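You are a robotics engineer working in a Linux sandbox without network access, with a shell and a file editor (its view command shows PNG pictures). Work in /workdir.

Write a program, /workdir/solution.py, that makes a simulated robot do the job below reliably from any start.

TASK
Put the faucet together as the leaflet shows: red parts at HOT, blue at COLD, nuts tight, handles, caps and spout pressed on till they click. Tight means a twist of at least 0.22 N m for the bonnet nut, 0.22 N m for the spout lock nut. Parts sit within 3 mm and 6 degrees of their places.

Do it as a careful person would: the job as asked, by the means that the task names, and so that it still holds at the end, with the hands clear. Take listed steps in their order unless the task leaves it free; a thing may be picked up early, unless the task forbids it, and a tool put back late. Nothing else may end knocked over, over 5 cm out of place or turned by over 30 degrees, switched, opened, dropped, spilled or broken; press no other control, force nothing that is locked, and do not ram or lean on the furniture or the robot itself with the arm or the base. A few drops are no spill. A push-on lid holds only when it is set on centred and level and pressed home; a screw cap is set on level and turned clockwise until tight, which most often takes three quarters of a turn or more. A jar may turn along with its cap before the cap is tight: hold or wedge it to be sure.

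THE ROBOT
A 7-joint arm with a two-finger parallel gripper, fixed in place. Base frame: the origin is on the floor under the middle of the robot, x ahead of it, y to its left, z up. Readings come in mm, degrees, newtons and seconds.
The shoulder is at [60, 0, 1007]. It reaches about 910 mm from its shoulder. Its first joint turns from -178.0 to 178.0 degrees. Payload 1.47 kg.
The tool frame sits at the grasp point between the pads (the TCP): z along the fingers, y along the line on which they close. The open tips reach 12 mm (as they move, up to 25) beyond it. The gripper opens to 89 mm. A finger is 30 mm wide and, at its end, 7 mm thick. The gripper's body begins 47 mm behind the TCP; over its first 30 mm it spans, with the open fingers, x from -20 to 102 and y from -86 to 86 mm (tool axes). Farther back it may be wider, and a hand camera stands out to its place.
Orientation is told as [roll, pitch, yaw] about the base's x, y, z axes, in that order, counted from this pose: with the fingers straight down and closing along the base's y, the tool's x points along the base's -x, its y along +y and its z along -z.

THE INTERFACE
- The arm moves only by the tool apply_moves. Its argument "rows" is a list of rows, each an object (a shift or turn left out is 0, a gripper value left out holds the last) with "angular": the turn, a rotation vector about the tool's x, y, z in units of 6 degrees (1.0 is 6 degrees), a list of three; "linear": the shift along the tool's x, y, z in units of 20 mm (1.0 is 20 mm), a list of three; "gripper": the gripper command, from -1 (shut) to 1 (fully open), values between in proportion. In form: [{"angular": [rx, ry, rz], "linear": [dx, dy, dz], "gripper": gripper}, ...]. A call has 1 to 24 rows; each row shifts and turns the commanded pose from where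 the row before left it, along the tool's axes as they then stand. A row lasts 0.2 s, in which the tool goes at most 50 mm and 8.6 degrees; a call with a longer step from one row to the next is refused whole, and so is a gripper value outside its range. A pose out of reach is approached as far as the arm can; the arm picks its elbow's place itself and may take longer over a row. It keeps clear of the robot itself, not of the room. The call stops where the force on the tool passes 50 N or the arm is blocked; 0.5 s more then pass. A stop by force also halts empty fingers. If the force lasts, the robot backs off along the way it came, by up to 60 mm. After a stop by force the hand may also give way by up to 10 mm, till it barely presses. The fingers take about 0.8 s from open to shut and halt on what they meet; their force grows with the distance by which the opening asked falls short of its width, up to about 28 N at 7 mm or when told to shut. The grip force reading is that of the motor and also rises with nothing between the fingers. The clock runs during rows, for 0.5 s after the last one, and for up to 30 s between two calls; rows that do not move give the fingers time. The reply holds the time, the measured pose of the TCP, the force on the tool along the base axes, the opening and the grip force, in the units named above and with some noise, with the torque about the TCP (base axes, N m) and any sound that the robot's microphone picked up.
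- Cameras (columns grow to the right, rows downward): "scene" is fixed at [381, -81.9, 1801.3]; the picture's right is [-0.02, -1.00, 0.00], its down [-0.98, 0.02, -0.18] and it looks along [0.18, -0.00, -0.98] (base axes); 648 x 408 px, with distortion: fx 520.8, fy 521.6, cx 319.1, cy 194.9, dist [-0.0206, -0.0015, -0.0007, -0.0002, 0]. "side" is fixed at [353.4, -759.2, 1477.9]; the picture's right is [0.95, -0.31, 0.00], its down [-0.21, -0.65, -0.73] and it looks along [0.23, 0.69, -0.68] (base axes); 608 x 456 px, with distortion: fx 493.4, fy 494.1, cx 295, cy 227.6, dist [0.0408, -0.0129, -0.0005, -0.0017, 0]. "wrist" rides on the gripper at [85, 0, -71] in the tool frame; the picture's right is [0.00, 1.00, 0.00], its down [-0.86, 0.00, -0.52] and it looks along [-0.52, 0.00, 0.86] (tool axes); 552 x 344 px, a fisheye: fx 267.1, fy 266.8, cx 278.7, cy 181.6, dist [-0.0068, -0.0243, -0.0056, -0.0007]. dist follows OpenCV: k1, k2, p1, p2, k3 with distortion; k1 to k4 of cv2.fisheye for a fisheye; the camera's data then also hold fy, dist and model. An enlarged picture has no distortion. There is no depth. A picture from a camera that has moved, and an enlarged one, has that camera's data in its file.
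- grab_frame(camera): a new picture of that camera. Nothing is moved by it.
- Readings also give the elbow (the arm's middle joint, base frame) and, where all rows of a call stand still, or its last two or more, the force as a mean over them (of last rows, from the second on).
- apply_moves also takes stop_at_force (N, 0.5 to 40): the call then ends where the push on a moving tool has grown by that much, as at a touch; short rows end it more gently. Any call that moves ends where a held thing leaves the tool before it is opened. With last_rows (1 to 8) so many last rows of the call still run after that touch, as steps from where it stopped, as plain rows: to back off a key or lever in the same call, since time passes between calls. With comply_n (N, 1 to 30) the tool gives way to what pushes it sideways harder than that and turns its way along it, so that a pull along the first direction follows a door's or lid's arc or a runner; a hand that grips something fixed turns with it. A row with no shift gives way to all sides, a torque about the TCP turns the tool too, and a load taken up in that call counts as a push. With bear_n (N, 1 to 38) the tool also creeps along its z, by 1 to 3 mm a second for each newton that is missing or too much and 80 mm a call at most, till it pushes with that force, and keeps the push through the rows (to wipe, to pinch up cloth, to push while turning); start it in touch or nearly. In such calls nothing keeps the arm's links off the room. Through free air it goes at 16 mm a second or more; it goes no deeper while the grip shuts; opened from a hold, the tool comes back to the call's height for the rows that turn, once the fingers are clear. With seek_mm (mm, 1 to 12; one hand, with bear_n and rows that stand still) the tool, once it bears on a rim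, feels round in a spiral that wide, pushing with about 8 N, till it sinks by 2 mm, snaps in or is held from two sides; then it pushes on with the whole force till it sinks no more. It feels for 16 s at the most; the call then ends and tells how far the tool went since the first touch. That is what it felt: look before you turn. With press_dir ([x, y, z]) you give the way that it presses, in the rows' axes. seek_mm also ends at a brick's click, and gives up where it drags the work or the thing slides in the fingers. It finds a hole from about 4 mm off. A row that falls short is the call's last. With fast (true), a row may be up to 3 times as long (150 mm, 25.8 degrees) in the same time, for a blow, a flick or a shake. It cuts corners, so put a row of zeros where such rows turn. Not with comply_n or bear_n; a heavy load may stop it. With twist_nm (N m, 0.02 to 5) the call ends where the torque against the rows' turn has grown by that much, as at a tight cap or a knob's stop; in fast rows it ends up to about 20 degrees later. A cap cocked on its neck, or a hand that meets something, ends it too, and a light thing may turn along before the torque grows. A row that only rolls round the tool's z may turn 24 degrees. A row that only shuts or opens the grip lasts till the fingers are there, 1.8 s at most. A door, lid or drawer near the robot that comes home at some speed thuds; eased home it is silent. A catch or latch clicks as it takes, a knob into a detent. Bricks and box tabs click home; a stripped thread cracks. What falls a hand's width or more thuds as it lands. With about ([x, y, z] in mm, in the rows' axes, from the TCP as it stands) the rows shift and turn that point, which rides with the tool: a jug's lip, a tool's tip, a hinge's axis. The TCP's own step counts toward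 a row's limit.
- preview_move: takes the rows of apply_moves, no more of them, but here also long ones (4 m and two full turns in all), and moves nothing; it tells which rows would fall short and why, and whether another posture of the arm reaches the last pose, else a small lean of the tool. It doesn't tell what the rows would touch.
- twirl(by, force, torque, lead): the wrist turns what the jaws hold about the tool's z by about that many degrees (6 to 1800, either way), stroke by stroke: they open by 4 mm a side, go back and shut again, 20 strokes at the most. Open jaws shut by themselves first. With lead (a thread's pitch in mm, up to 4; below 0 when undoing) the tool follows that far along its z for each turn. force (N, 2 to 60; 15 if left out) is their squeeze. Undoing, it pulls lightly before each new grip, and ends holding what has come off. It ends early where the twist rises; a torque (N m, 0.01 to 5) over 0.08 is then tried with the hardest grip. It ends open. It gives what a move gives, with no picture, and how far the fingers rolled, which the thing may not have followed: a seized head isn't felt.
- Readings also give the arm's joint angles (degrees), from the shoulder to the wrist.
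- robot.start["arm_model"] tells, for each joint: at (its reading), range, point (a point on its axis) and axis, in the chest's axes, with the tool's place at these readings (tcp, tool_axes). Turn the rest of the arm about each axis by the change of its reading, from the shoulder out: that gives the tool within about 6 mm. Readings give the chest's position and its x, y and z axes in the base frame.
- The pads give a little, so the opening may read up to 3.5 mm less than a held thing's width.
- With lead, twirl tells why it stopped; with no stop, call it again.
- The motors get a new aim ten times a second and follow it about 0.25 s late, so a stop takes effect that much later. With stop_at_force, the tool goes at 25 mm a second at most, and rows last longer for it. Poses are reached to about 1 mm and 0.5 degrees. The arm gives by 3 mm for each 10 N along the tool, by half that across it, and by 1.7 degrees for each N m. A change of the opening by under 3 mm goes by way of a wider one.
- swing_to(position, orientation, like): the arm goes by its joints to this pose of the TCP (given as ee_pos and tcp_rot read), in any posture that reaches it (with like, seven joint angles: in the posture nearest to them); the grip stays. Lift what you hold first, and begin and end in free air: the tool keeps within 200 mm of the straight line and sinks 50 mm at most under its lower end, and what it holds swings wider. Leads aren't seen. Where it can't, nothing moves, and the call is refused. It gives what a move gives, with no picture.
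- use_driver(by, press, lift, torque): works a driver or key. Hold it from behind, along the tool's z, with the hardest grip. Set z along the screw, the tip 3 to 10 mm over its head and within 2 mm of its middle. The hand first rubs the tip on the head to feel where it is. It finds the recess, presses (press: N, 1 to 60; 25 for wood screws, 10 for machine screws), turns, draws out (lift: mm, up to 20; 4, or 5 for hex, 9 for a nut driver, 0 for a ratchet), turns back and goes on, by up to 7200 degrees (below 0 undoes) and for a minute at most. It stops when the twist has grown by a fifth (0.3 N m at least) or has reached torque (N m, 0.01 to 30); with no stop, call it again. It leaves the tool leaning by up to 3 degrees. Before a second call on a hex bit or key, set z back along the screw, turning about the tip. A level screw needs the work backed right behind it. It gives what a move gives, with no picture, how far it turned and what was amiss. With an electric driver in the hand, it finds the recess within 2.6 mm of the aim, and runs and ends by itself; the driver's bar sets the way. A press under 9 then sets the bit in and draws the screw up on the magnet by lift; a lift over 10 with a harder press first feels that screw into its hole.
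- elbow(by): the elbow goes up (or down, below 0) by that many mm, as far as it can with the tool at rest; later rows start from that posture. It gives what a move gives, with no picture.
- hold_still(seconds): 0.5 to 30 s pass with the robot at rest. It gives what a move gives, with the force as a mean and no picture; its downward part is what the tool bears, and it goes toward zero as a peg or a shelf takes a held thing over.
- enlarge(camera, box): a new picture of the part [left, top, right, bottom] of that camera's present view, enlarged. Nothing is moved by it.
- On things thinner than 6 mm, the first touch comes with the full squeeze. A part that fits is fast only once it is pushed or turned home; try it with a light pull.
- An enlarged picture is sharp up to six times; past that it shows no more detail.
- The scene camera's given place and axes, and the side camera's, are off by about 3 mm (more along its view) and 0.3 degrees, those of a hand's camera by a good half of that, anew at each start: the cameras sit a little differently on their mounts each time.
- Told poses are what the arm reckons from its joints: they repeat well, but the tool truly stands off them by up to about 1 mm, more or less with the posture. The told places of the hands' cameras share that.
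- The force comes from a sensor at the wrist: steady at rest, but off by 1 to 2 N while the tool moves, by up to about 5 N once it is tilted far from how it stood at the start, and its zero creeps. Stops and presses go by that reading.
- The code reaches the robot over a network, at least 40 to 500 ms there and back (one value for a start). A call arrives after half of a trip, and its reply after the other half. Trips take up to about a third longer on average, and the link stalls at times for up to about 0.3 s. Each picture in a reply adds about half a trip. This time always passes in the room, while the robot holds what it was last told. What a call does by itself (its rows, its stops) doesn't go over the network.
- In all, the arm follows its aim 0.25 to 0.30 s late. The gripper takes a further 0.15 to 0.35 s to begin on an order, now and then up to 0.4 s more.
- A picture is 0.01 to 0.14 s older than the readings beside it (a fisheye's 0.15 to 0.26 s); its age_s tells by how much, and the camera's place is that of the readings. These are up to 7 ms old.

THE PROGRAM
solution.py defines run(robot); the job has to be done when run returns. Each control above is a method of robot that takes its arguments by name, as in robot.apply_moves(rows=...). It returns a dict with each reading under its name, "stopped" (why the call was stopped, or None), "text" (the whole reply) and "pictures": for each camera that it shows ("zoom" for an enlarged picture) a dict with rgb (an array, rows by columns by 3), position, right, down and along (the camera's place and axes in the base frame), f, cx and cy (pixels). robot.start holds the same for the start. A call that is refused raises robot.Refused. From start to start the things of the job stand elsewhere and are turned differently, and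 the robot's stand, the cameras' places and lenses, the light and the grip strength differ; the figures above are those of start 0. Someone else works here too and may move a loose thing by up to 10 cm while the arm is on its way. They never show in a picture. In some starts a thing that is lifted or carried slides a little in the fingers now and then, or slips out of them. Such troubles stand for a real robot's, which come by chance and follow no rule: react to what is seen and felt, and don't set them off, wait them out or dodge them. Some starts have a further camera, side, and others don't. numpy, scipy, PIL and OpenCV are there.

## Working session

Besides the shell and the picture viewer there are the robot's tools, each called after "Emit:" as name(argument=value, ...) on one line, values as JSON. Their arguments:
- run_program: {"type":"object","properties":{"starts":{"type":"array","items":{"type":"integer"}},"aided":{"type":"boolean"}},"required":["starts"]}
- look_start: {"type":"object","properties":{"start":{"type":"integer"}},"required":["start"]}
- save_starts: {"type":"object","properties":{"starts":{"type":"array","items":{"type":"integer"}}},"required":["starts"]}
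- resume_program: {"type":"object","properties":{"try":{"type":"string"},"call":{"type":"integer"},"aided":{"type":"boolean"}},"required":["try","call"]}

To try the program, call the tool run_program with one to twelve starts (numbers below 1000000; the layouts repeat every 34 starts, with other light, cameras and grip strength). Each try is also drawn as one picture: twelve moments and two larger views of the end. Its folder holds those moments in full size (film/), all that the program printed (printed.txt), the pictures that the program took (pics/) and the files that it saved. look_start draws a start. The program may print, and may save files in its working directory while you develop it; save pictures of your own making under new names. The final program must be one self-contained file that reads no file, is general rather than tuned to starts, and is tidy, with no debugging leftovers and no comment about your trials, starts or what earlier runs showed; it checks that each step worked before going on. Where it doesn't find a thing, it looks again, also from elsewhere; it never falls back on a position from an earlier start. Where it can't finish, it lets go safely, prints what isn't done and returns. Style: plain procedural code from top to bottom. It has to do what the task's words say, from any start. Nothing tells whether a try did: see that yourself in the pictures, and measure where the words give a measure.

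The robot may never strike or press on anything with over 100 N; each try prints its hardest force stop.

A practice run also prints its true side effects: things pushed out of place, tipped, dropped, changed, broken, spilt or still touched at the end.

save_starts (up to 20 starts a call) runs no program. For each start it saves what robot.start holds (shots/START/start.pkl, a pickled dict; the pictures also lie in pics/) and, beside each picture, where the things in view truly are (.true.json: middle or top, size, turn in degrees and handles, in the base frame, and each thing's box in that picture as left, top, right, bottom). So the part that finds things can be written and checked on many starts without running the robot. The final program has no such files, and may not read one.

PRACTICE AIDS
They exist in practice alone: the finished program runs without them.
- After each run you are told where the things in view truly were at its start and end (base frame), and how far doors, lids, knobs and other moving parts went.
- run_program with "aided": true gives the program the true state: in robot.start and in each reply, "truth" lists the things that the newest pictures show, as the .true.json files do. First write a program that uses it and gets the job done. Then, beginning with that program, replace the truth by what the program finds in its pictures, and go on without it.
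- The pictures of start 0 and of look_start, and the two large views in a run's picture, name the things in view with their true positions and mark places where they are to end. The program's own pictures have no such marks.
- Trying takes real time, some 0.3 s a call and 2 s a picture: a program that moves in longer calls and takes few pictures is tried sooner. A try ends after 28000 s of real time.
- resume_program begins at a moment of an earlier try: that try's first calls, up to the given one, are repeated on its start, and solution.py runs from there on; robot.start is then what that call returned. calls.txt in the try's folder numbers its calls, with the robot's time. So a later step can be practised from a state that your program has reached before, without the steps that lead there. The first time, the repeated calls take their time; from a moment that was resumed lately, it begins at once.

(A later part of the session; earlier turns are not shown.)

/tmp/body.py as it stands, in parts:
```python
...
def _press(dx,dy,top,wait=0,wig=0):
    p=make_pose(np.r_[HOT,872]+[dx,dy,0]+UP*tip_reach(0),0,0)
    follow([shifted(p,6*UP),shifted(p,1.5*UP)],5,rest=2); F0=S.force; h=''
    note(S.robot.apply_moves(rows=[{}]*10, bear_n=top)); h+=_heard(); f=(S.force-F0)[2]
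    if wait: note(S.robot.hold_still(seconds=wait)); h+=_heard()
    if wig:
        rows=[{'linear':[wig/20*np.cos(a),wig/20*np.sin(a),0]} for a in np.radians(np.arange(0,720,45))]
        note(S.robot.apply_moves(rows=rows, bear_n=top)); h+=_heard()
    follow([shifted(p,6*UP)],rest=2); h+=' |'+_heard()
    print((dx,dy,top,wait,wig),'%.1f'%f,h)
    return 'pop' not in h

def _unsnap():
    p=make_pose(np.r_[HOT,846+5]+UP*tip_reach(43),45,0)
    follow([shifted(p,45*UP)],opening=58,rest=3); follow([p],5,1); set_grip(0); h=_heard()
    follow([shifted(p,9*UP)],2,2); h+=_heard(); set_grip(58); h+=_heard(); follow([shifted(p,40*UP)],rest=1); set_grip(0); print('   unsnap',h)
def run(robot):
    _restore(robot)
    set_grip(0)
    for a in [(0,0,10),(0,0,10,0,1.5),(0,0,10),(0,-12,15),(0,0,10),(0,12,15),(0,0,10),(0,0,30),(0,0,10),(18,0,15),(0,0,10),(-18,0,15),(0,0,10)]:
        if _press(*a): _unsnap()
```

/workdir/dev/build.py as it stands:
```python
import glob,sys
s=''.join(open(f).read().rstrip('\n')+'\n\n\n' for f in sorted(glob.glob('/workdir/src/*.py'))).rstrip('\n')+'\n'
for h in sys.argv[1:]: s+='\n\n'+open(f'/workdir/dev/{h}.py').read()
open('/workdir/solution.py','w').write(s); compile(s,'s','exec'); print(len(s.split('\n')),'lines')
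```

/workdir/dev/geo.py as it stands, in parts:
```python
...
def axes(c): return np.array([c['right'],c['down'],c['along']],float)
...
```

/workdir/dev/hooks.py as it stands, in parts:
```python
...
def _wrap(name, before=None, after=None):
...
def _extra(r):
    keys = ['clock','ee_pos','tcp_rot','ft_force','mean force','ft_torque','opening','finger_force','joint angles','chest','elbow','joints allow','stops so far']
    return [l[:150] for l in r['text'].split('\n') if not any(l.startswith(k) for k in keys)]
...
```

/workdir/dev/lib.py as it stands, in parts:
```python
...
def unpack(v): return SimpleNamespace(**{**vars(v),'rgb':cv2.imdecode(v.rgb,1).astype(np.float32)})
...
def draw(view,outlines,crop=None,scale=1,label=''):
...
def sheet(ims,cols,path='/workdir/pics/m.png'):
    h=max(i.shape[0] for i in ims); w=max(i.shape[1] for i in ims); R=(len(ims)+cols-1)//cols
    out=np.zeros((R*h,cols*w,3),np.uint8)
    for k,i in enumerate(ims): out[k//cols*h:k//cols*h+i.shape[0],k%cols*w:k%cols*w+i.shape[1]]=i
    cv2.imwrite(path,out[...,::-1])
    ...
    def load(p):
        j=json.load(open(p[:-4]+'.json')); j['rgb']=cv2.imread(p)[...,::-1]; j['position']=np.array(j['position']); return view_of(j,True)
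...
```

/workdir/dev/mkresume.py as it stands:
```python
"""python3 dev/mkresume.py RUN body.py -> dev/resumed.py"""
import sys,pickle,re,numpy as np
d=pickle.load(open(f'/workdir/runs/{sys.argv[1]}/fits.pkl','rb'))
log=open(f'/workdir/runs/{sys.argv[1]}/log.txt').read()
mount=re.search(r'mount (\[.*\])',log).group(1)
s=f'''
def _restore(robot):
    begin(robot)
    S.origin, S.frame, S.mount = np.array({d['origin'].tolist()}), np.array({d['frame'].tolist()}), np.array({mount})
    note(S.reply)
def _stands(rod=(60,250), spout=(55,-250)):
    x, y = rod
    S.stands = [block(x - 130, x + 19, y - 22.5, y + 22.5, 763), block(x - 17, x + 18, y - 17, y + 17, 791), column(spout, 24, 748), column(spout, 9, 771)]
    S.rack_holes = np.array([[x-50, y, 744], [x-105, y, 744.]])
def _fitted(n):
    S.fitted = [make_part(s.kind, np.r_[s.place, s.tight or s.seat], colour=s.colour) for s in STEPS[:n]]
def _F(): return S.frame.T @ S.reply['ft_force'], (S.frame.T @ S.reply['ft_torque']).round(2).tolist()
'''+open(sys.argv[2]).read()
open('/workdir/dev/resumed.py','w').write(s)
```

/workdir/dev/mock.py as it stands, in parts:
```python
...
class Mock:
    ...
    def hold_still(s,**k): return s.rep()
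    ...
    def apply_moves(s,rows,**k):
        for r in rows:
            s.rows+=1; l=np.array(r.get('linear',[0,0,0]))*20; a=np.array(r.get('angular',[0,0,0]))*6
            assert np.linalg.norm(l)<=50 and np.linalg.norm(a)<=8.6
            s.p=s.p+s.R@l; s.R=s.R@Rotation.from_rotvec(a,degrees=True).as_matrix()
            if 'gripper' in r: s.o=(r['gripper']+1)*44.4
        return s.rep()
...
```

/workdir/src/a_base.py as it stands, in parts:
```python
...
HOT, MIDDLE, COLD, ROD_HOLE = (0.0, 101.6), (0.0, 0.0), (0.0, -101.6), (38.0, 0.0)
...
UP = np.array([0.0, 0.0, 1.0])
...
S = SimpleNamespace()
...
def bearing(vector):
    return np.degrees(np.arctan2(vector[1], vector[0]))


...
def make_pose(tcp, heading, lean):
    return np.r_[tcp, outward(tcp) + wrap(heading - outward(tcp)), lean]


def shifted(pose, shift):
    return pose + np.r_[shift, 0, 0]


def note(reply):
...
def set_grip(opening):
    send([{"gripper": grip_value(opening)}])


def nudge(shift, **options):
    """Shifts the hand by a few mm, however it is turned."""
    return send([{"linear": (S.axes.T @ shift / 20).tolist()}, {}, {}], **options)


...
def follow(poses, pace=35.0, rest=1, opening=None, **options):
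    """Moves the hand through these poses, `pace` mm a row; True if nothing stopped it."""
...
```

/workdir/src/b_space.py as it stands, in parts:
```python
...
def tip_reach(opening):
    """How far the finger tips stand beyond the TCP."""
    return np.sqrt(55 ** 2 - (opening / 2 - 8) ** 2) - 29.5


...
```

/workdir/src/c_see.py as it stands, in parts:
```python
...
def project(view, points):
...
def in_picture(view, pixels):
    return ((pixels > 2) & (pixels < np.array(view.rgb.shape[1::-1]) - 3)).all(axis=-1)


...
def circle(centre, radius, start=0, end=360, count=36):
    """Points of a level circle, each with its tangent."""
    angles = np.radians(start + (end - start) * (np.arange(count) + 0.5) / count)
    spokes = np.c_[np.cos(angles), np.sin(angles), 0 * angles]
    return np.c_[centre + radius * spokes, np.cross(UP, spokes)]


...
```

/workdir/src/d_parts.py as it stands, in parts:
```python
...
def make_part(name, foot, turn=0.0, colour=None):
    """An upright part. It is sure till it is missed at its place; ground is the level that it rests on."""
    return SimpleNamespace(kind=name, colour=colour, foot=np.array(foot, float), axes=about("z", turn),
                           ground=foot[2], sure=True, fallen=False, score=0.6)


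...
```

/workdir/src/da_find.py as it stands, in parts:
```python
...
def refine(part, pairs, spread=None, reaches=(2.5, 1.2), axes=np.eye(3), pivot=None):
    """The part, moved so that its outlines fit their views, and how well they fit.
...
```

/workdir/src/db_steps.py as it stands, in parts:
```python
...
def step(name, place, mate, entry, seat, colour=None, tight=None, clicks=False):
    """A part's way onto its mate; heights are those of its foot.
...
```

Emit:
resume_program(try="038_start46", call=302)

```text
start 46: the program ran to its end; ended at 1026 s after 71 calls; force stops 0; side effects: faucet handle hot is still touched; picture: runs/044_start46/film.png
truly, at the start (base frame, mm): base ring middle [391.0, 452.0, 744.0], turned 123.0 degrees; base ring middle [495.0, 197.0, 744.0], turned -134.0 degrees; base ring middle [722.0, 46.0, 744.0], turned -147.0 degrees; red cartridge middle [410.0, 576.0, 771.0], turned 89.0 degrees; tall trim bell middle [318.0, 399.0, 757.0], turned -67.0 degrees; blue cartridge middle [430.0, 404.0, 771.0], turned 51.0 degrees; tall trim bell middle [606.0, 184.0, 757.0], turned 144.0 degrees; low spout collar middle [578.0, 273.0, 751.0], turned -56.0 degrees; lift rod middle [491.0, 605.0, 805.0], turned -45.0 degrees; bonnet nut middle [417.0, 328.0, 751.0], turned 169.0 degrees; cross handle middle [490.0, 508.0, 753.0], turned 20.0 degrees; red index cap middle [476.0, 378.0, 747.0], turned 145.0 degrees; bonnet nut middle [555.0, 132.0, 751.0], turned -93.0 degrees; cross handle middle [680.0, 122.0, 753.0], turned -24.0 degrees; blue index cap middle [629.0, 241.0, 747.0], turned -60.0 degrees; spout lock nut middle [525.0, 326.0, 746.0], turned 70.0 degrees
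truly, at the end (base frame, mm): base ring middle [554.0, 457.0, 802.0], turned 111.0 degrees; base ring middle [626.0, 385.0, 802.0], turned -125.0 degrees; base ring middle [697.0, 314.0, 802.0], turned -14.0 degrees; tall trim bell middle [555.0, 457.0, 823.0], turned -82.0 degrees; blue cartridge middle [698.0, 313.0, 829.0], turned -73.0 degrees; tall trim bell middle [697.0, 314.0, 823.0], turned 46.0 degrees; low spout collar middle [625.0, 386.0, 817.0], turned -50.0 degrees; lift rod middle [491.0, 605.0, 805.0], turned -45.0 degrees; cross handle middle [554.0, 457.0, 859.0], turned 43.0 degrees; red index cap middle [476.0, 378.0, 747.0], turned 145.0 degrees; cross handle middle [680.0, 122.0, 753.0], turned -24.0 degrees; blue index cap middle [629.0, 241.0, 747.0], turned -60.0 degrees; faucet spout middle [811.0, 217.0, 817.0], turned -45.0 degrees; faucet leaflet middle [752.0, 512.0, 873.0], turned -45.0 degrees; light leaflet middle [895.0, 655.0, 873.0], turned 135.0 degrees
(0, 0, 10, 0, 0) 9.1  snap | pop
(0, 0, 10, 0, 1.5) 8.9  snap | pop
(0, 0, 10, 0, 0) 9.4  snap | pop
(0, -12, 15, 0, 0) 14.1  snap |
   unsnap  snap pop
(0, 0, 10, 0, 0) 8.9  snap | pop
(0, 12, 15, 0, 0) 13.8  snap |
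   unsnap  pop
(0, 0, 10, 0, 0) 9.3  snap | pop
(0, 0, 30, 0, 0) 30.2  snap |
   unsnap 
(0, 0, 10, 0, 0) 9.2  snap | pop
(18, 0, 15, 0, 0) 14.0  snap | pop
(0, 0, 10, 0, 0) 7.9  | pop
(-18, 0, 15, 0, 0) 14.8  snap |
   unsnap  pop
(0, 0, 10, 0, 0) 9.2  snap | pop
```

```bash
cd /workdir; python3 - <<'E'
s=open('/tmp/body.py').read()
s=s.replace("    print((dx,dy,top,wait,wig),'%.1f'%f,h)\n","").replace("; print('   unsnap',h)","; return 'pop' in h")
s=s[:s.index('def run')]+'''
def run(robot):
    _restore(robot)
    set_grip(0); res={}
    for rep in range(6):
        for a in [(0,0,10),(0,0,15),(0,0,22),(0,0,30),(0,12,8),(0,12,15),(0,-12,15),(0,12,25),(0,-12,25),(18,0,22),(-18,0,22)]:
            ok=_press(*a); res[a]=res.get(a,'')+('-' if not ok else '+' if _unsnap() else '?')
    for a in res: print(a,res[a])
'''
open('/tmp/body.py','w').write(s)
E
python3 dev/mkresume.py 038_start46 /tmp/body.py; python3 dev/build.py hooks resumed
```

```text
1896 lines
```

Emit:
resume_program(try="038_start46", call=302)

```text
start 46: the program ran to its end; ended at 2149 s after 635 calls; force stops 0; side effects: none; picture: runs/045_start46/film.png
truly, at the start (base frame, mm): base ring middle [391.0, 452.0, 744.0], turned 123.0 degrees; base ring middle [495.0, 197.0, 744.0], turned -134.0 degrees; base ring middle [722.0, 46.0, 744.0], turned -147.0 degrees; red cartridge middle [410.0, 576.0, 771.0], turned 89.0 degrees; tall trim bell middle [318.0, 399.0, 757.0], turned -67.0 degrees; blue cartridge middle [430.0, 404.0, 771.0], turned 51.0 degrees; tall trim bell middle [606.0, 184.0, 757.0], turned 144.0 degrees; low spout collar middle [578.0, 273.0, 751.0], turned -56.0 degrees; lift rod middle [491.0, 605.0, 805.0], turned -45.0 degrees;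 bonnet nut middle [417.0, 328.0, 751.0], turned 169.0 degrees; cross handle middle [490.0, 508.0, 753.0], turned 20.0 degrees; red index cap middle [476.0, 378.0, 747.0], turned 145.0 degrees; bonnet nut middle [555.0, 132.0, 751.0], turned -93.0 degrees; cross handle middle [680.0, 122.0, 753.0], turned -24.0 degrees; blue index cap middle [629.0, 241.0, 747.0], turned -60.0 degrees; spout lock nut middle [525.0, 326.0, 746.0], turned 70.0 degrees
truly, at the end (base frame, mm): base ring middle [554.0, 457.0, 802.0], turned 111.0 degrees; base ring middle [626.0, 385.0, 802.0], turned -125.0 degrees; base ring middle [697.0, 314.0, 802.0], turned -14.0 degrees; tall trim bell middle [555.0, 457.0, 823.0], turned -82.0 degrees; blue cartridge middle [698.0, 313.0, 829.0], turned -73.0 degrees; tall trim bell middle [697.0, 314.0, 823.0], turned 46.0 degrees; low spout collar middle [625.0, 386.0, 817.0], turned -50.0 degrees; lift rod middle [491.0, 605.0, 805.0], turned -45.0 degrees; cross handle middle [554.0, 457.0, 860.0], turned 45.0 degrees; red index cap middle [476.0, 378.0, 747.0], turned 145.0 degrees; cross handle middle [680.0, 122.0, 753.0], turned -24.0 degrees; blue index cap middle [629.0, 241.0, 747.0], turned -60.0 degrees; faucet spout middle [811.0, 217.0, 817.0], turned -45.0 degrees; faucet leaflet middle [752.0, 512.0, 873.0], turned -45.0 degrees; light leaflet middle [895.0, 655.0, 873.0], turned 135.0 degrees
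(0, 0, 10) --++++
(0, 0, 15) ?+++++
(0, 0, 22) ??++++
(0, 0, 30) ??++++
(0, 12, 8) --++++
(0, 12, 15) ??++++
(0, -12, 15) ??++++
(0, 12, 25) ??++++
(0, -12, 25) ?+++++
(18, 0, 22) ??++++
(-18, 0, 22) ?+++++
```

```bash
cd /workdir; grep heard runs/045_start46/log.txt | sed 's/  */ /g; s/~ \[.heard: //; s/.\] F.*open/ open/' | awk '{printf "%s; ", $0} NR%3==0 {print ""}' | head -18
```

```text
 895 snap open 0.0 pose [ 0.7 101.6 896.4 0.1 0.3];  896 pop open 0.0 pose [ 0.3 101.1 896.1 0.1 -0.4];  901 snap open 0.0 pose [ -0.1 102.1 896.4 0.1 0.4]; 
 905 pop open 58.0 pose [ -0.4 100.1 914. 45.2 -0.3];  921 snap open 0.0 pose [ 0.7 101.8 895.8 -0. 0.5];  925 pop open 58.0 pose [ -0.9 101. 909.8 44.9 -0.4]; 
 941 snap open 0.0 pose [ 0. 101.9 896.6 0.1 0.4];  945 pop open 58.5 pose [ -0.2 101.1 902.5 44.8 -0.2];  960 snap open 0.0 pose [ 0.1 114. 896.2 0.1 -0. ]; 
 962 pop open 0.0 pose [ 0.4 114.1 897.4 0.1 -0.2];  966 snap open 0.0 pose [ -0.1 112.8 896.5 -0. 0.1];  970 pop open 57.5 pose [ 0.3 102.6 914. 44.9 -0.1]; 
 986 snap open 0.0 pose [ 0.7 89.4 896.3 0.1 0.5];  990 pop open 58.5 pose [ 0. 101.9 914.9 45.1 -0.3];  1006 snap open 0.0 pose [ 0.8 113.2 896.4 -0.2 0.3]; 
 1010 pop open 58.0 pose [ -0.7 101.3 907.6 45. -0.6];  1026 snap open 0.0 pose [ -0.1 89.8 896.6 0.1 0.4];  1030 pop open 57.5 pose [ -0.2 102. 907.3 44.7 -0.2]; 
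 1045 snap open 0.0 pose [ 18.8 101.7 896.3 -0. 0.4];  1049 pop open 58.5 pose [ -0.9 101.6 908.9 44.9 -0.6];  1065 snap open 0.0 pose [-17.6 102.3 896.3 -0.1 0.7]; 
 1069 pop open 58.0 pose [ -0.5 100.3 911. 45. -0.4];  1084 snap open 0.0 pose [ 0.4 101.4 896.3 0.2 0.1];  1086 pop open 0.0 pose [ 0.3 102.1 896.4 0.1 0. ]; 
 1090 snap open 0.0 pose [ -0.2 101.1 896.5 -0.3 0.1];  1098 pop open 45.2 pose [ -0.4 101.4 875.2 45.1 -0.1];  1110 snap open 0.0 pose [ 0.7 101.9 896.5 0.3 0.5]; 
 1114 pop open 58.5 pose [ -0.4 101.1 909.3 44.7 -0.1];  1130 snap open 0.0 pose [ 0.3 100.7 896.4 0.2 0.6];  1134 pop open 58.5 pose [ -0.2 102.8 903.2 44.7 -0.4]; 
 1149 snap open 0.0 pose [ 0.2 113.4 896.3 -0. 0.2];  1150 pop open 0.0 pose [ -0.2 113.2 896.9 0.1 -0. ];  1155 snap open 0.0 pose [ 0.3 113.6 896.3 -0. 0.1]; 
 1159 pop open 57.5 pose [ -0.3 101.4 916.1 44.9 -0.1];  1175 snap open 0.0 pose [ -0.2 89.3 896.3 -0. 0.1];  1179 pop open 58.5 pose [ 0.3 101.8 915.6 44.8 -0.2]; 
 1195 snap open 0.0 pose [ 0.5 113.9 896.6 -0.3 0.6];  1199 pop open 58.5 pose [ -0.6 100.6 906.1 45.1 -0.4];  1214 snap open 0.0 pose [ -0. 89.4 896.4 0.1 0.3]; 
 1222 pop open 45.2 pose [ -1. 102. 875.5 44.9 0. ];  1234 snap open 0.0 pose [ 17.9 101.9 896.5 -0. 0.2];  1238 pop open 58.0 pose [ 0.7 101. 909. 45.2 -0.2]; 
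 1254 snap open 0.0 pose [-17.1 101.4 896. 0.2 0.8];  1258 pop open 57.5 pose [ -1.3 101.7 910.1 44.6 -0.7];  1262 snap open 45.2 pose [ 0.3 101.9 874.5 45.2 0. ]; 
 1264 pop open 45.2 pose [ -0.1 101.2 883.7 45.2 -0.1];  1274 snap open 0.0 pose [ 0.2 102.2 896.6 0.1 0.5];  1282 pop open 43.2 pose [ 0.3 101.8 875.4 45. -0.2]; 
 1294 snap open 0.0 pose [ -0.5 101.9 896.5 0.3 0.2];  1304 pop open 45.5 pose [ -0.5 101.1 880.3 45. -0.2];  1315 snap open 0.0 pose [ 0.2 101.5 896.5 0.2 0.6]; 
 1325 pop open 45.5 pose [ -0.4 101.2 881.1 45. -0.3];  1336 snap open 0.0 pose [ 0.5 101.7 896.3 0.1 0.5];  1346 pop open 45.2 pose [ 0.2 101.5 883. 44.8 -0.1]; 
```

```bash
cd /workdir; cat > dev/t_stem.py <<'E'
exec(open('/workdir/dev/lib.py').read())
S.loose,S.fitted,S.stands=[],[],[]
rows=[]; ims={True:[],False:[]}
for d in sorted(glob.glob('/workdir/runs/03[1-8]_*')):
    try: L=open(d+'/log.txt').read().split('\n'); F=pickle.load(open(d+'/fits.pkl','rb'))['fits']
    except Exception: continue
    F={f['n']:f for f in F}; step=None; ns={}; pops={}
    for l in L:
        if 'STEP' in l: step=l.split('STEP')[1].split('real')[0].strip()
        m=re.search(r'fit (\d+) measure_mate stem',l)
        if m and step.startswith('bell'): ns.setdefault(step.split()[-1],int(m.group(1)))
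        if step and step.startswith('handle') and 'snap' in l: pops.setdefault(step.split()[-1],False)
        if step and step.startswith('handle') and 'pop' in l: pops[step.split()[-1]]=True
    for side in pops:
        if side not in ns: continue
        f=F[ns[side]]; v=unpack(f['view']); place=HOT if side=='HOT' else COLD
        nut=make_part('bonnet nut',[*place,812]); o=circle([*place,812+20.6],17.6,count=60); o=o[in_picture(v,project(v,o[:,:3]))]
        hole=circle([*place,833.8],5,bearing(v.eye-nut.foot)-100,bearing(v.eye-nut.foot)+100,30)
        n2,sh=refine(nut,[(v,np.vstack([o,hole]))],(2,2,0,0,0,0),(2,1,0.6))
        off=f['seen'].foot[:2]-n2.foot[:2]
        rows.append((pops[side],round(float(np.hypot(*off)),1),d[-11:],side,off.round(1).tolist(),round(sh,2),round(f['share'],2)))
        c=project(v,np.r_[place,845]); r=abs(project(v,np.r_[place,845]+v.axes[0]*22)-c)[0]
        if len(ims[pops[side]])<8: ims[pops[side]].append(draw(v,[],[c[0]-r,c[1]-r,c[0]+r,c[1]+r],100/r,f'{pops[side]} {off.round(1)}'))
print('pop',[r[1:] for r in rows if r[0]]); print('ok',sorted(r[1] for r in rows if not r[0]))
sheet(ims[True]+ims[False],8)
E
python3 dev/t_stem.py
```

```text
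pop [(1.2, '033_start37', 'HOT', [1.2, 0.1], np.float64(0.98), np.float64(0.81)), (1.2, '033_start37', 'COLD', [1.2, -0.2], np.float64(0.98), np.float64(0.83)), (0.7, '033_start40', 'HOT', [0.1, -0.7], np.float64(0.95), np.float64(0.96)), (0.8, '/034_start2', 'HOT', [0.8, 0.3], np.float64(0.93), np.float64(0.81)), (0.6, '038_start46', 'HOT', [-0.5, -0.2], np.float64(0.94), np.float64(0.92)), (1.1, '038_start70', 'HOT', [1.1, -0.2], np.float64(0.97), np.float64(0.73))]
ok [0.0, 0.2, 0.2, 0.2, 0.2, 0.3, 0.3, 0.3, 0.3, 0.3, 0.3, 0.4, 0.4, 0.4, 0.4, 0.4, 0.5, 0.5, 0.5, 0.5, 0.6, 0.6, 0.7, 0.7, 0.7, 0.7, 0.8, 0.8, 0.8, 0.8, 0.9, 0.9, 0.9, 1.3, 1.4, 1.4, 1.7, 1.7]
```

View /workdir/pics/m.png

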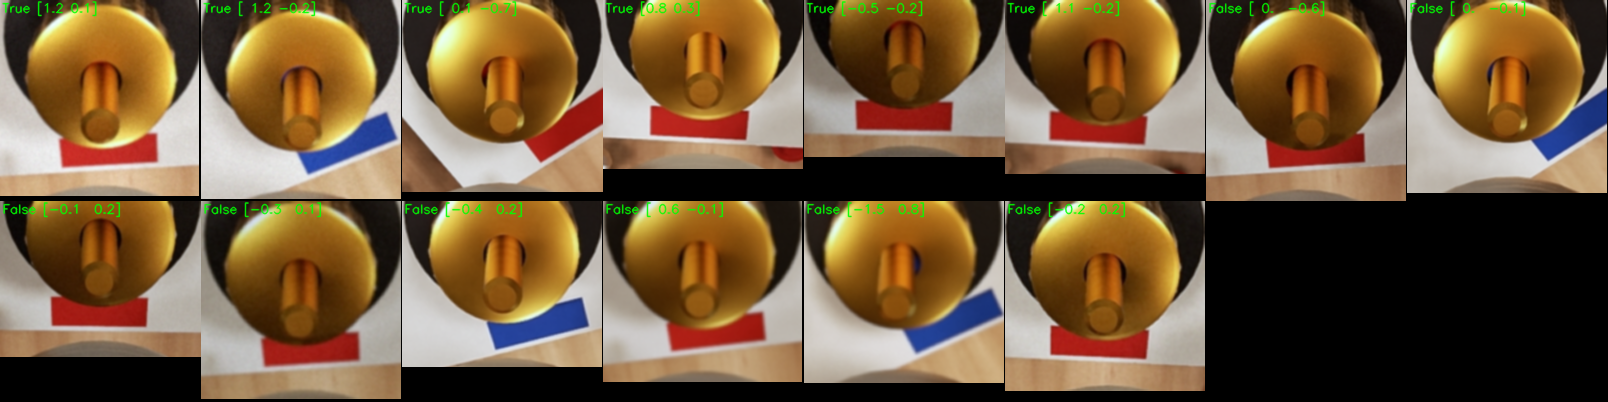

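```bash
cd /workdir; cat > /tmp/body.py <<'E'
_H=[]
_wrap('note', after=lambda r,m,reply:_H.extend(l[7:] for l in _extra(reply) if 'heard' in l))
def _heard():
    h=' '.join(_H); _H.clear(); return h
def _press():
    p=make_pose(np.r_[HOT,872]+UP*tip_reach(0),45,0)
    set_grip(0); follow([shifted(p,6*UP),shifted(p,1.5*UP)],5,rest=2); _heard()
    note(S.robot.apply_moves(rows=[{}]*8, bear_n=10))
    follow([shifted(p,25*UP)],rest=2); h=_heard(); print('press',h)
    return 'pop' not in h
def _hold():
    p=make_pose(np.r_[HOT,846+5]+UP*tip_reach(43),45,0)
    follow([shifted(p,45*UP)],opening=58,rest=3); follow([p],5,1); set_grip(0); return p
def _free(p): set_grip(58); follow([shifted(p,45*UP)],rest=1); print('  during',_heard())
def run(robot):
    _restore(robot)
    _press()
    for r in (1.5,3,5):
      for d in ([1,0,0],[0,1,0],[-1,0,0],[0,-1,0]):
        p=_hold(); nudge(2*UP); F0=S.force; d=np.array(d); nudge(r*d); nudge(0*d); print('push',r*d,S.force-F0,S.tcp-p[:3],end=' '); nudge(-r*d); nudge(-2*UP); _free(p)
        _press()
E
python3 dev/mkresume.py 038_start46 /tmp/body.py; python3 dev/build.py hooks resumed
```

```text
1893 lines
```

Emit:
resume_program(try="038_start46", call=302)

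```text
start 46: the program ran to its end; ended at 1165 s after 174 calls; force stops 0; side effects: none; picture: runs/046_start46/film.png
truly, at the start (base frame, mm): base ring middle [391.0, 452.0, 744.0], turned 123.0 degrees; base ring middle [495.0, 197.0, 744.0], turned -134.0 degrees; base ring middle [722.0, 46.0, 744.0], turned -147.0 degrees; red cartridge middle [410.0, 576.0, 771.0], turned 89.0 degrees; tall trim bell middle [318.0, 399.0, 757.0], turned -67.0 degrees; blue cartridge middle [430.0, 404.0, 771.0], turned 51.0 degrees; tall trim bell middle [606.0, 184.0, 757.0], turned 144.0 degrees; low spout collar middle [578.0, 273.0, 751.0], turned -56.0 degrees; lift rod middle [491.0, 605.0, 805.0], turned -45.0 degrees; bonnet nut middle [417.0, 328.0, 751.0], turned 169.0 degrees; cross handle middle [490.0, 508.0, 753.0], turned 20.0 degrees; red index cap middle [476.0, 378.0, 747.0], turned 145.0 degrees; bonnet nut middle [555.0, 132.0, 751.0], turned -93.0 degrees; cross handle middle [680.0, 122.0, 753.0], turned -24.0 degrees; blue index cap middle [629.0, 241.0, 747.0], turned -60.0 degrees; spout lock nut middle [525.0, 326.0, 746.0], turned 70.0 degrees
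truly, at the end (base frame, mm): base ring middle [554.0, 457.0, 802.0], turned 111.0 degrees; base ring middle [626.0, 385.0, 802.0], turned -125.0 degrees; base ring middle [697.0, 314.0, 802.0], turned -14.0 degrees; tall trim bell middle [555.0, 457.0, 823.0], turned -82.0 degrees; blue cartridge middle [698.0, 313.0, 829.0], turned -73.0 degrees; tall trim bell middle [697.0, 314.0, 823.0], turned 46.0 degrees; low spout collar middle [625.0, 386.0, 817.0], turned -50.0 degrees; lift rod middle [491.0, 605.0, 805.0], turned -45.0 degrees; cross handle middle [554.0, 457.0, 859.0], turned 43.0 degrees; red index cap middle [476.0, 378.0, 747.0], turned 145.0 degrees; cross handle middle [680.0, 122.0, 753.0], turned -24.0 degrees; blue index cap middle [629.0, 241.0, 747.0], turned -60.0 degrees; faucet spout middle [811.0, 217.0, 817.0], turned -45.0 degrees; faucet leaflet middle [752.0, 512.0, 873.0], turned -45.0 degrees; light leaflet middle [895.0, 655.0, 873.0], turned 135.0 degrees
press snap pop
push [1.5 0.  0. ] [-3.9  0.1  0.2] [ 1.2 -0.3  1.7]   during 
press snap pop
push [0.  1.5 0. ] [-1.1 -2.3  0.8] [-0.7  0.5  2.4]   during 
press snap pop
push [-1.5  0.   0. ] [2.4 0.6 0.1] [-0.8 -0.2  1.8]   during 
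press snap pop
push [ 0.  -1.5  0. ] [0.4 1.2 0.5] [1.5 0.2 0.1]   during snap pop
press snap pop
push [3 0 0] [-8.9  0.4 -0.3] [1.5 0.3 0.5]   during snap
press pop
push [0 3 0] [-0.5 -2.3  0.6] [-0.7  0.4  2.5]   during 
press snap pop
push [-3  0  0] [ 4.5  0.1 -0.4] [-1.9 -0.2  2.3]   during 
press snap pop
push [ 0 -3  0] [-1.1  2.9  0.1] [-0.2 -0.7  1.9]   during 
press snap pop
push [5 0 0] [-6.3 -0.2  1.1] [1.9 0.  1.6]   during 
press snap pop
push [0 5 0] [-1.3 -5.2 -0.3] [-0.1  0.3 -0. ]   during snap pop
press snap pop
push [-5  0  0] [13.2 -0.1 -1.8] [-0.  -0.2  3.8]   during 
press snap pop
push [ 0 -5  0] [-0.8  4.9  0.6] [-0.1 -1.1  1.2]   during 
press snap pop
```

```bash
cd /workdir; python3 - <<'E'
s=open('/tmp/body.py').read()
s=s.replace("def _press():","def _press(wait=0,force=10):").replace("bear_n=10))","bear_n=force)); z=[round(S.tcp[2]-p[2],1)]\n    for _ in range(wait): note(S.robot.hold_still(seconds=10)); z.append(round(S.tcp[2]-p[2],1))").replace("print('press',h)","print('press',wait,force,h,[float(a) for a in z])")
s=s[:s.index('def run')]+'''
def run(robot):
    _restore(robot)
    for w in (3,3,6,6,12,12):
        if _press(w): break
    p=_hold(); follow([shifted(p,9*UP)],2,2); _free(p)
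    _press(); _press()
'''
open('/tmp/body.py','w').write(s)
E
python3 dev/mkresume.py 038_start46 /tmp/body.py; python3 dev/build.py hooks resumed
```

```text
1894 lines
```

Emit:
resume_program(try="038_start46", call=302)

```text
start 46: the program ran to its end; ended at 1128 s after 50 calls; force stops 0; side effects: none; picture: runs/047_start46/film.png
truly, at the start (base frame, mm): base ring middle [391.0, 452.0, 744.0], turned 123.0 degrees; base ring middle [495.0, 197.0, 744.0], turned -134.0 degrees; base ring middle [722.0, 46.0, 744.0], turned -147.0 degrees; red cartridge middle [410.0, 576.0, 771.0], turned 89.0 degrees; tall trim bell middle [318.0, 399.0, 757.0], turned -67.0 degrees; blue cartridge middle [430.0, 404.0, 771.0], turned 51.0 degrees; tall trim bell middle [606.0, 184.0, 757.0], turned 144.0 degrees; low spout collar middle [578.0, 273.0, 751.0], turned -56.0 degrees; lift rod middle [491.0, 605.0, 805.0], turned -45.0 degrees; bonnet nut middle [417.0, 328.0, 751.0], turned 169.0 degrees; cross handle middle [490.0, 508.0, 753.0], turned 20.0 degrees; red index cap middle [476.0, 378.0, 747.0], turned 145.0 degrees; bonnet nut middle [555.0, 132.0, 751.0], turned -93.0 degrees; cross handle middle [680.0, 122.0, 753.0], turned -24.0 degrees; blue index cap middle [629.0, 241.0, 747.0], turned -60.0 degrees; spout lock nut middle [525.0, 326.0, 746.0], turned 70.0 degrees
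truly, at the end (base frame, mm): base ring middle [554.0, 457.0, 802.0], turned 111.0 degrees; base ring middle [626.0, 385.0, 802.0], turned -125.0 degrees; base ring middle [697.0, 314.0, 802.0], turned -14.0 degrees; tall trim bell middle [555.0, 457.0, 823.0], turned -82.0 degrees; blue cartridge middle [698.0, 313.0, 829.0], turned -73.0 degrees; tall trim bell middle [697.0, 314.0, 823.0], turned 46.0 degrees; low spout collar middle [625.0, 386.0, 817.0], turned -50.0 degrees; lift rod middle [491.0, 605.0, 805.0], turned -45.0 degrees; cross handle middle [554.0, 457.0, 859.0], turned 44.0 degrees; red index cap middle [476.0, 378.0, 747.0], turned 145.0 degrees; cross handle middle [680.0, 122.0, 753.0], turned -24.0 degrees; blue index cap middle [629.0, 241.0, 747.0], turned -60.0 degrees; faucet spout middle [811.0, 217.0, 817.0], turned -45.0 degrees; faucet leaflet middle [752.0, 512.0, 873.0], turned -45.0 degrees; light leaflet middle [895.0, 655.0, 873.0], turned 135.0 degrees
press 3 10 snap pop [-0.8, -0.8, -0.8, -0.8]
press 3 10 snap pop [-0.7, -0.7, -0.7, -0.7]
press 6 10 snap pop [-0.6, -0.6, -0.6, -0.6, -0.6, -0.6, -0.6]
press 6 10 snap [-0.4, -0.4, -0.4, -0.4, -0.4, -0.4, -0.4]
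  during pop
press 0 10 snap [-0.5]
press 0 10  [-0.5]
```

```bash
cd /workdir; grep -n " 111[2-5]\.[0-9] s" runs/033_start37/calls.txt; grep pop runs/038_start70/log.txt runs/034_start2/log.txt runs/033_start40/log.txt| cut -c1-60; cat > /tmp/body.py <<'E'
_H=[]
_wrap('note', after=lambda r,m,reply:_H.extend(l[7:] for l in _extra(reply) if 'heard' in l))
def _heard():
    h=' '.join(_H); _H.clear(); return h
def _press(place,wait=0,force=10):
    p=make_pose(np.r_[place,872]+UP*tip_reach(0),0,0)
    follow([np.r_[S.pose[:2],940,S.pose[3:]],shifted(p,45*UP)]); set_grip(0); follow([shifted(p,6*UP),shifted(p,1.5*UP)],5,rest=2); _heard()
    note(S.robot.apply_moves(rows=[{}]*8, bear_n=force))
    for _ in range(wait): note(S.robot.hold_still(seconds=30))
    z=S.tcp[2]-p[2]
    follow([shifted(p,25*UP)],rest=2); h=_heard(); print(place,'press',wait*30,force,h,'%.1f'%z)
    return 'pop' not in h
def run(robot):
    _restore(robot)
    for place in PLACES:
        for w in (0,1,1,2,2,2,4,4,4,4):
            if _press(place,w): break
PLACES=(HOT,COLD)
E
python3 dev/mkresume.py 033_start37 /tmp/body.py; python3 dev/build.py hooks resumed
```

```text
465:465 1113.1 s apply_moves
466:466 1113.1 s enlarge
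runs/038_start70/log.txt:   905     ~ ['heard: pop'] F [ 0.1
runs/038_start70/log.txt:  1193     ~ ['heard: pop'] F [ 0.3
runs/034_start2/log.txt:  1124     ~ ['heard: pop'] F [ 0.7 
runs/033_start40/log.txt:   954     ~ ['heard: pop'] F [-0.7
1890 lines
```

Emit:
resume_program(try="033_start37", call=466)

```text
start 37: the program ran to its end; ended at 1320 s after 37 calls; force stops 0; side effects: none; picture: runs/048_start37/film.png
truly, at the start (base frame, mm): base ring middle [253.0, 283.0, 744.0], turned -88.0 degrees; base ring middle [461.0, 116.0, 744.0], turned -45.0 degrees; base ring middle [741.0, -34.0, 744.0], turned -113.0 degrees; red cartridge middle [384.0, 160.0, 771.0], turned 119.0 degrees; tall trim bell middle [376.0, 276.0, 757.0], turned 140.0 degrees; blue cartridge middle [534.0, 572.0, 771.0], turned -165.0 degrees; tall trim bell middle [568.0, -2.0, 757.0], turned 32.0 degrees; low spout collar middle [532.0, 167.0, 751.0], turned -21.0 degrees; lift rod middle [456.0, 499.0, 805.0], turned -45.0 degrees; bonnet nut middle [420.0, 215.0, 751.0], turned 76.0 degrees; cross handle middle [301.0, 379.0, 753.0], turned 15.0 degrees; red index cap middle [396.0, 344.0, 747.0], turned -177.0 degrees; bonnet nut middle [514.0, 71.0, 751.0], turned -59.0 degrees; cross handle middle [661.0, 70.0, 753.0], turned -44.0 degrees; blue index cap middle [586.0, 97.0, 747.0], turned 48.0 degrees; spout lock nut middle [463.0, 267.0, 746.0], turned -32.0 degrees
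truly, at the end (base frame, mm): base ring middle [591.0, 279.0, 802.0], turned -115.0 degrees; base ring middle [519.0, 351.0, 802.0], turned -24.0 degrees; base ring middle [663.0, 208.0, 802.0], turned -104.0 degrees; red cartridge middle [518.0, 351.0, 829.0], turned 131.0 degrees; tall trim bell middle [519.0, 351.0, 823.0], turned 137.0 degrees; blue cartridge middle [662.0, 207.0, 829.0], turned 162.0 degrees; tall trim bell middle [663.0, 208.0, 823.0], turned 56.0 degrees; low spout collar middle [590.0, 279.0, 817.0], turned -13.0 degrees; lift rod middle [456.0, 499.0, 805.0], turned -45.0 degrees; bonnet nut middle [519.0, 351.0, 823.0], turned 61.0 degrees; cross handle middle [519.0, 351.0, 859.0], turned -45.0 degrees; red index cap middle [396.0, 344.0, 747.0], turned -177.0 degrees; bonnet nut middle [662.0, 208.0, 823.0], turned -70.0 degrees; cross handle middle [662.0, 208.0, 859.0], turned -44.0 degrees; blue index cap middle [586.0, 97.0, 747.0], turned 48.0 degrees; spout lock nut middle [590.0, 279.0, 812.0], turned -50.0 degrees
(0.0, 101.6) press 0 10 snap pop -2.6
(0.0, 101.6) press 30 10 snap pop -2.4
(0.0, 101.6) press 30 10 snap pop -2.2
(0.0, 101.6) press 60 10 snap -2.1
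(0.0, -101.6) press 0 10 snap pop -2.4
(0.0, -101.6) press 30 10 snap -2.3
```

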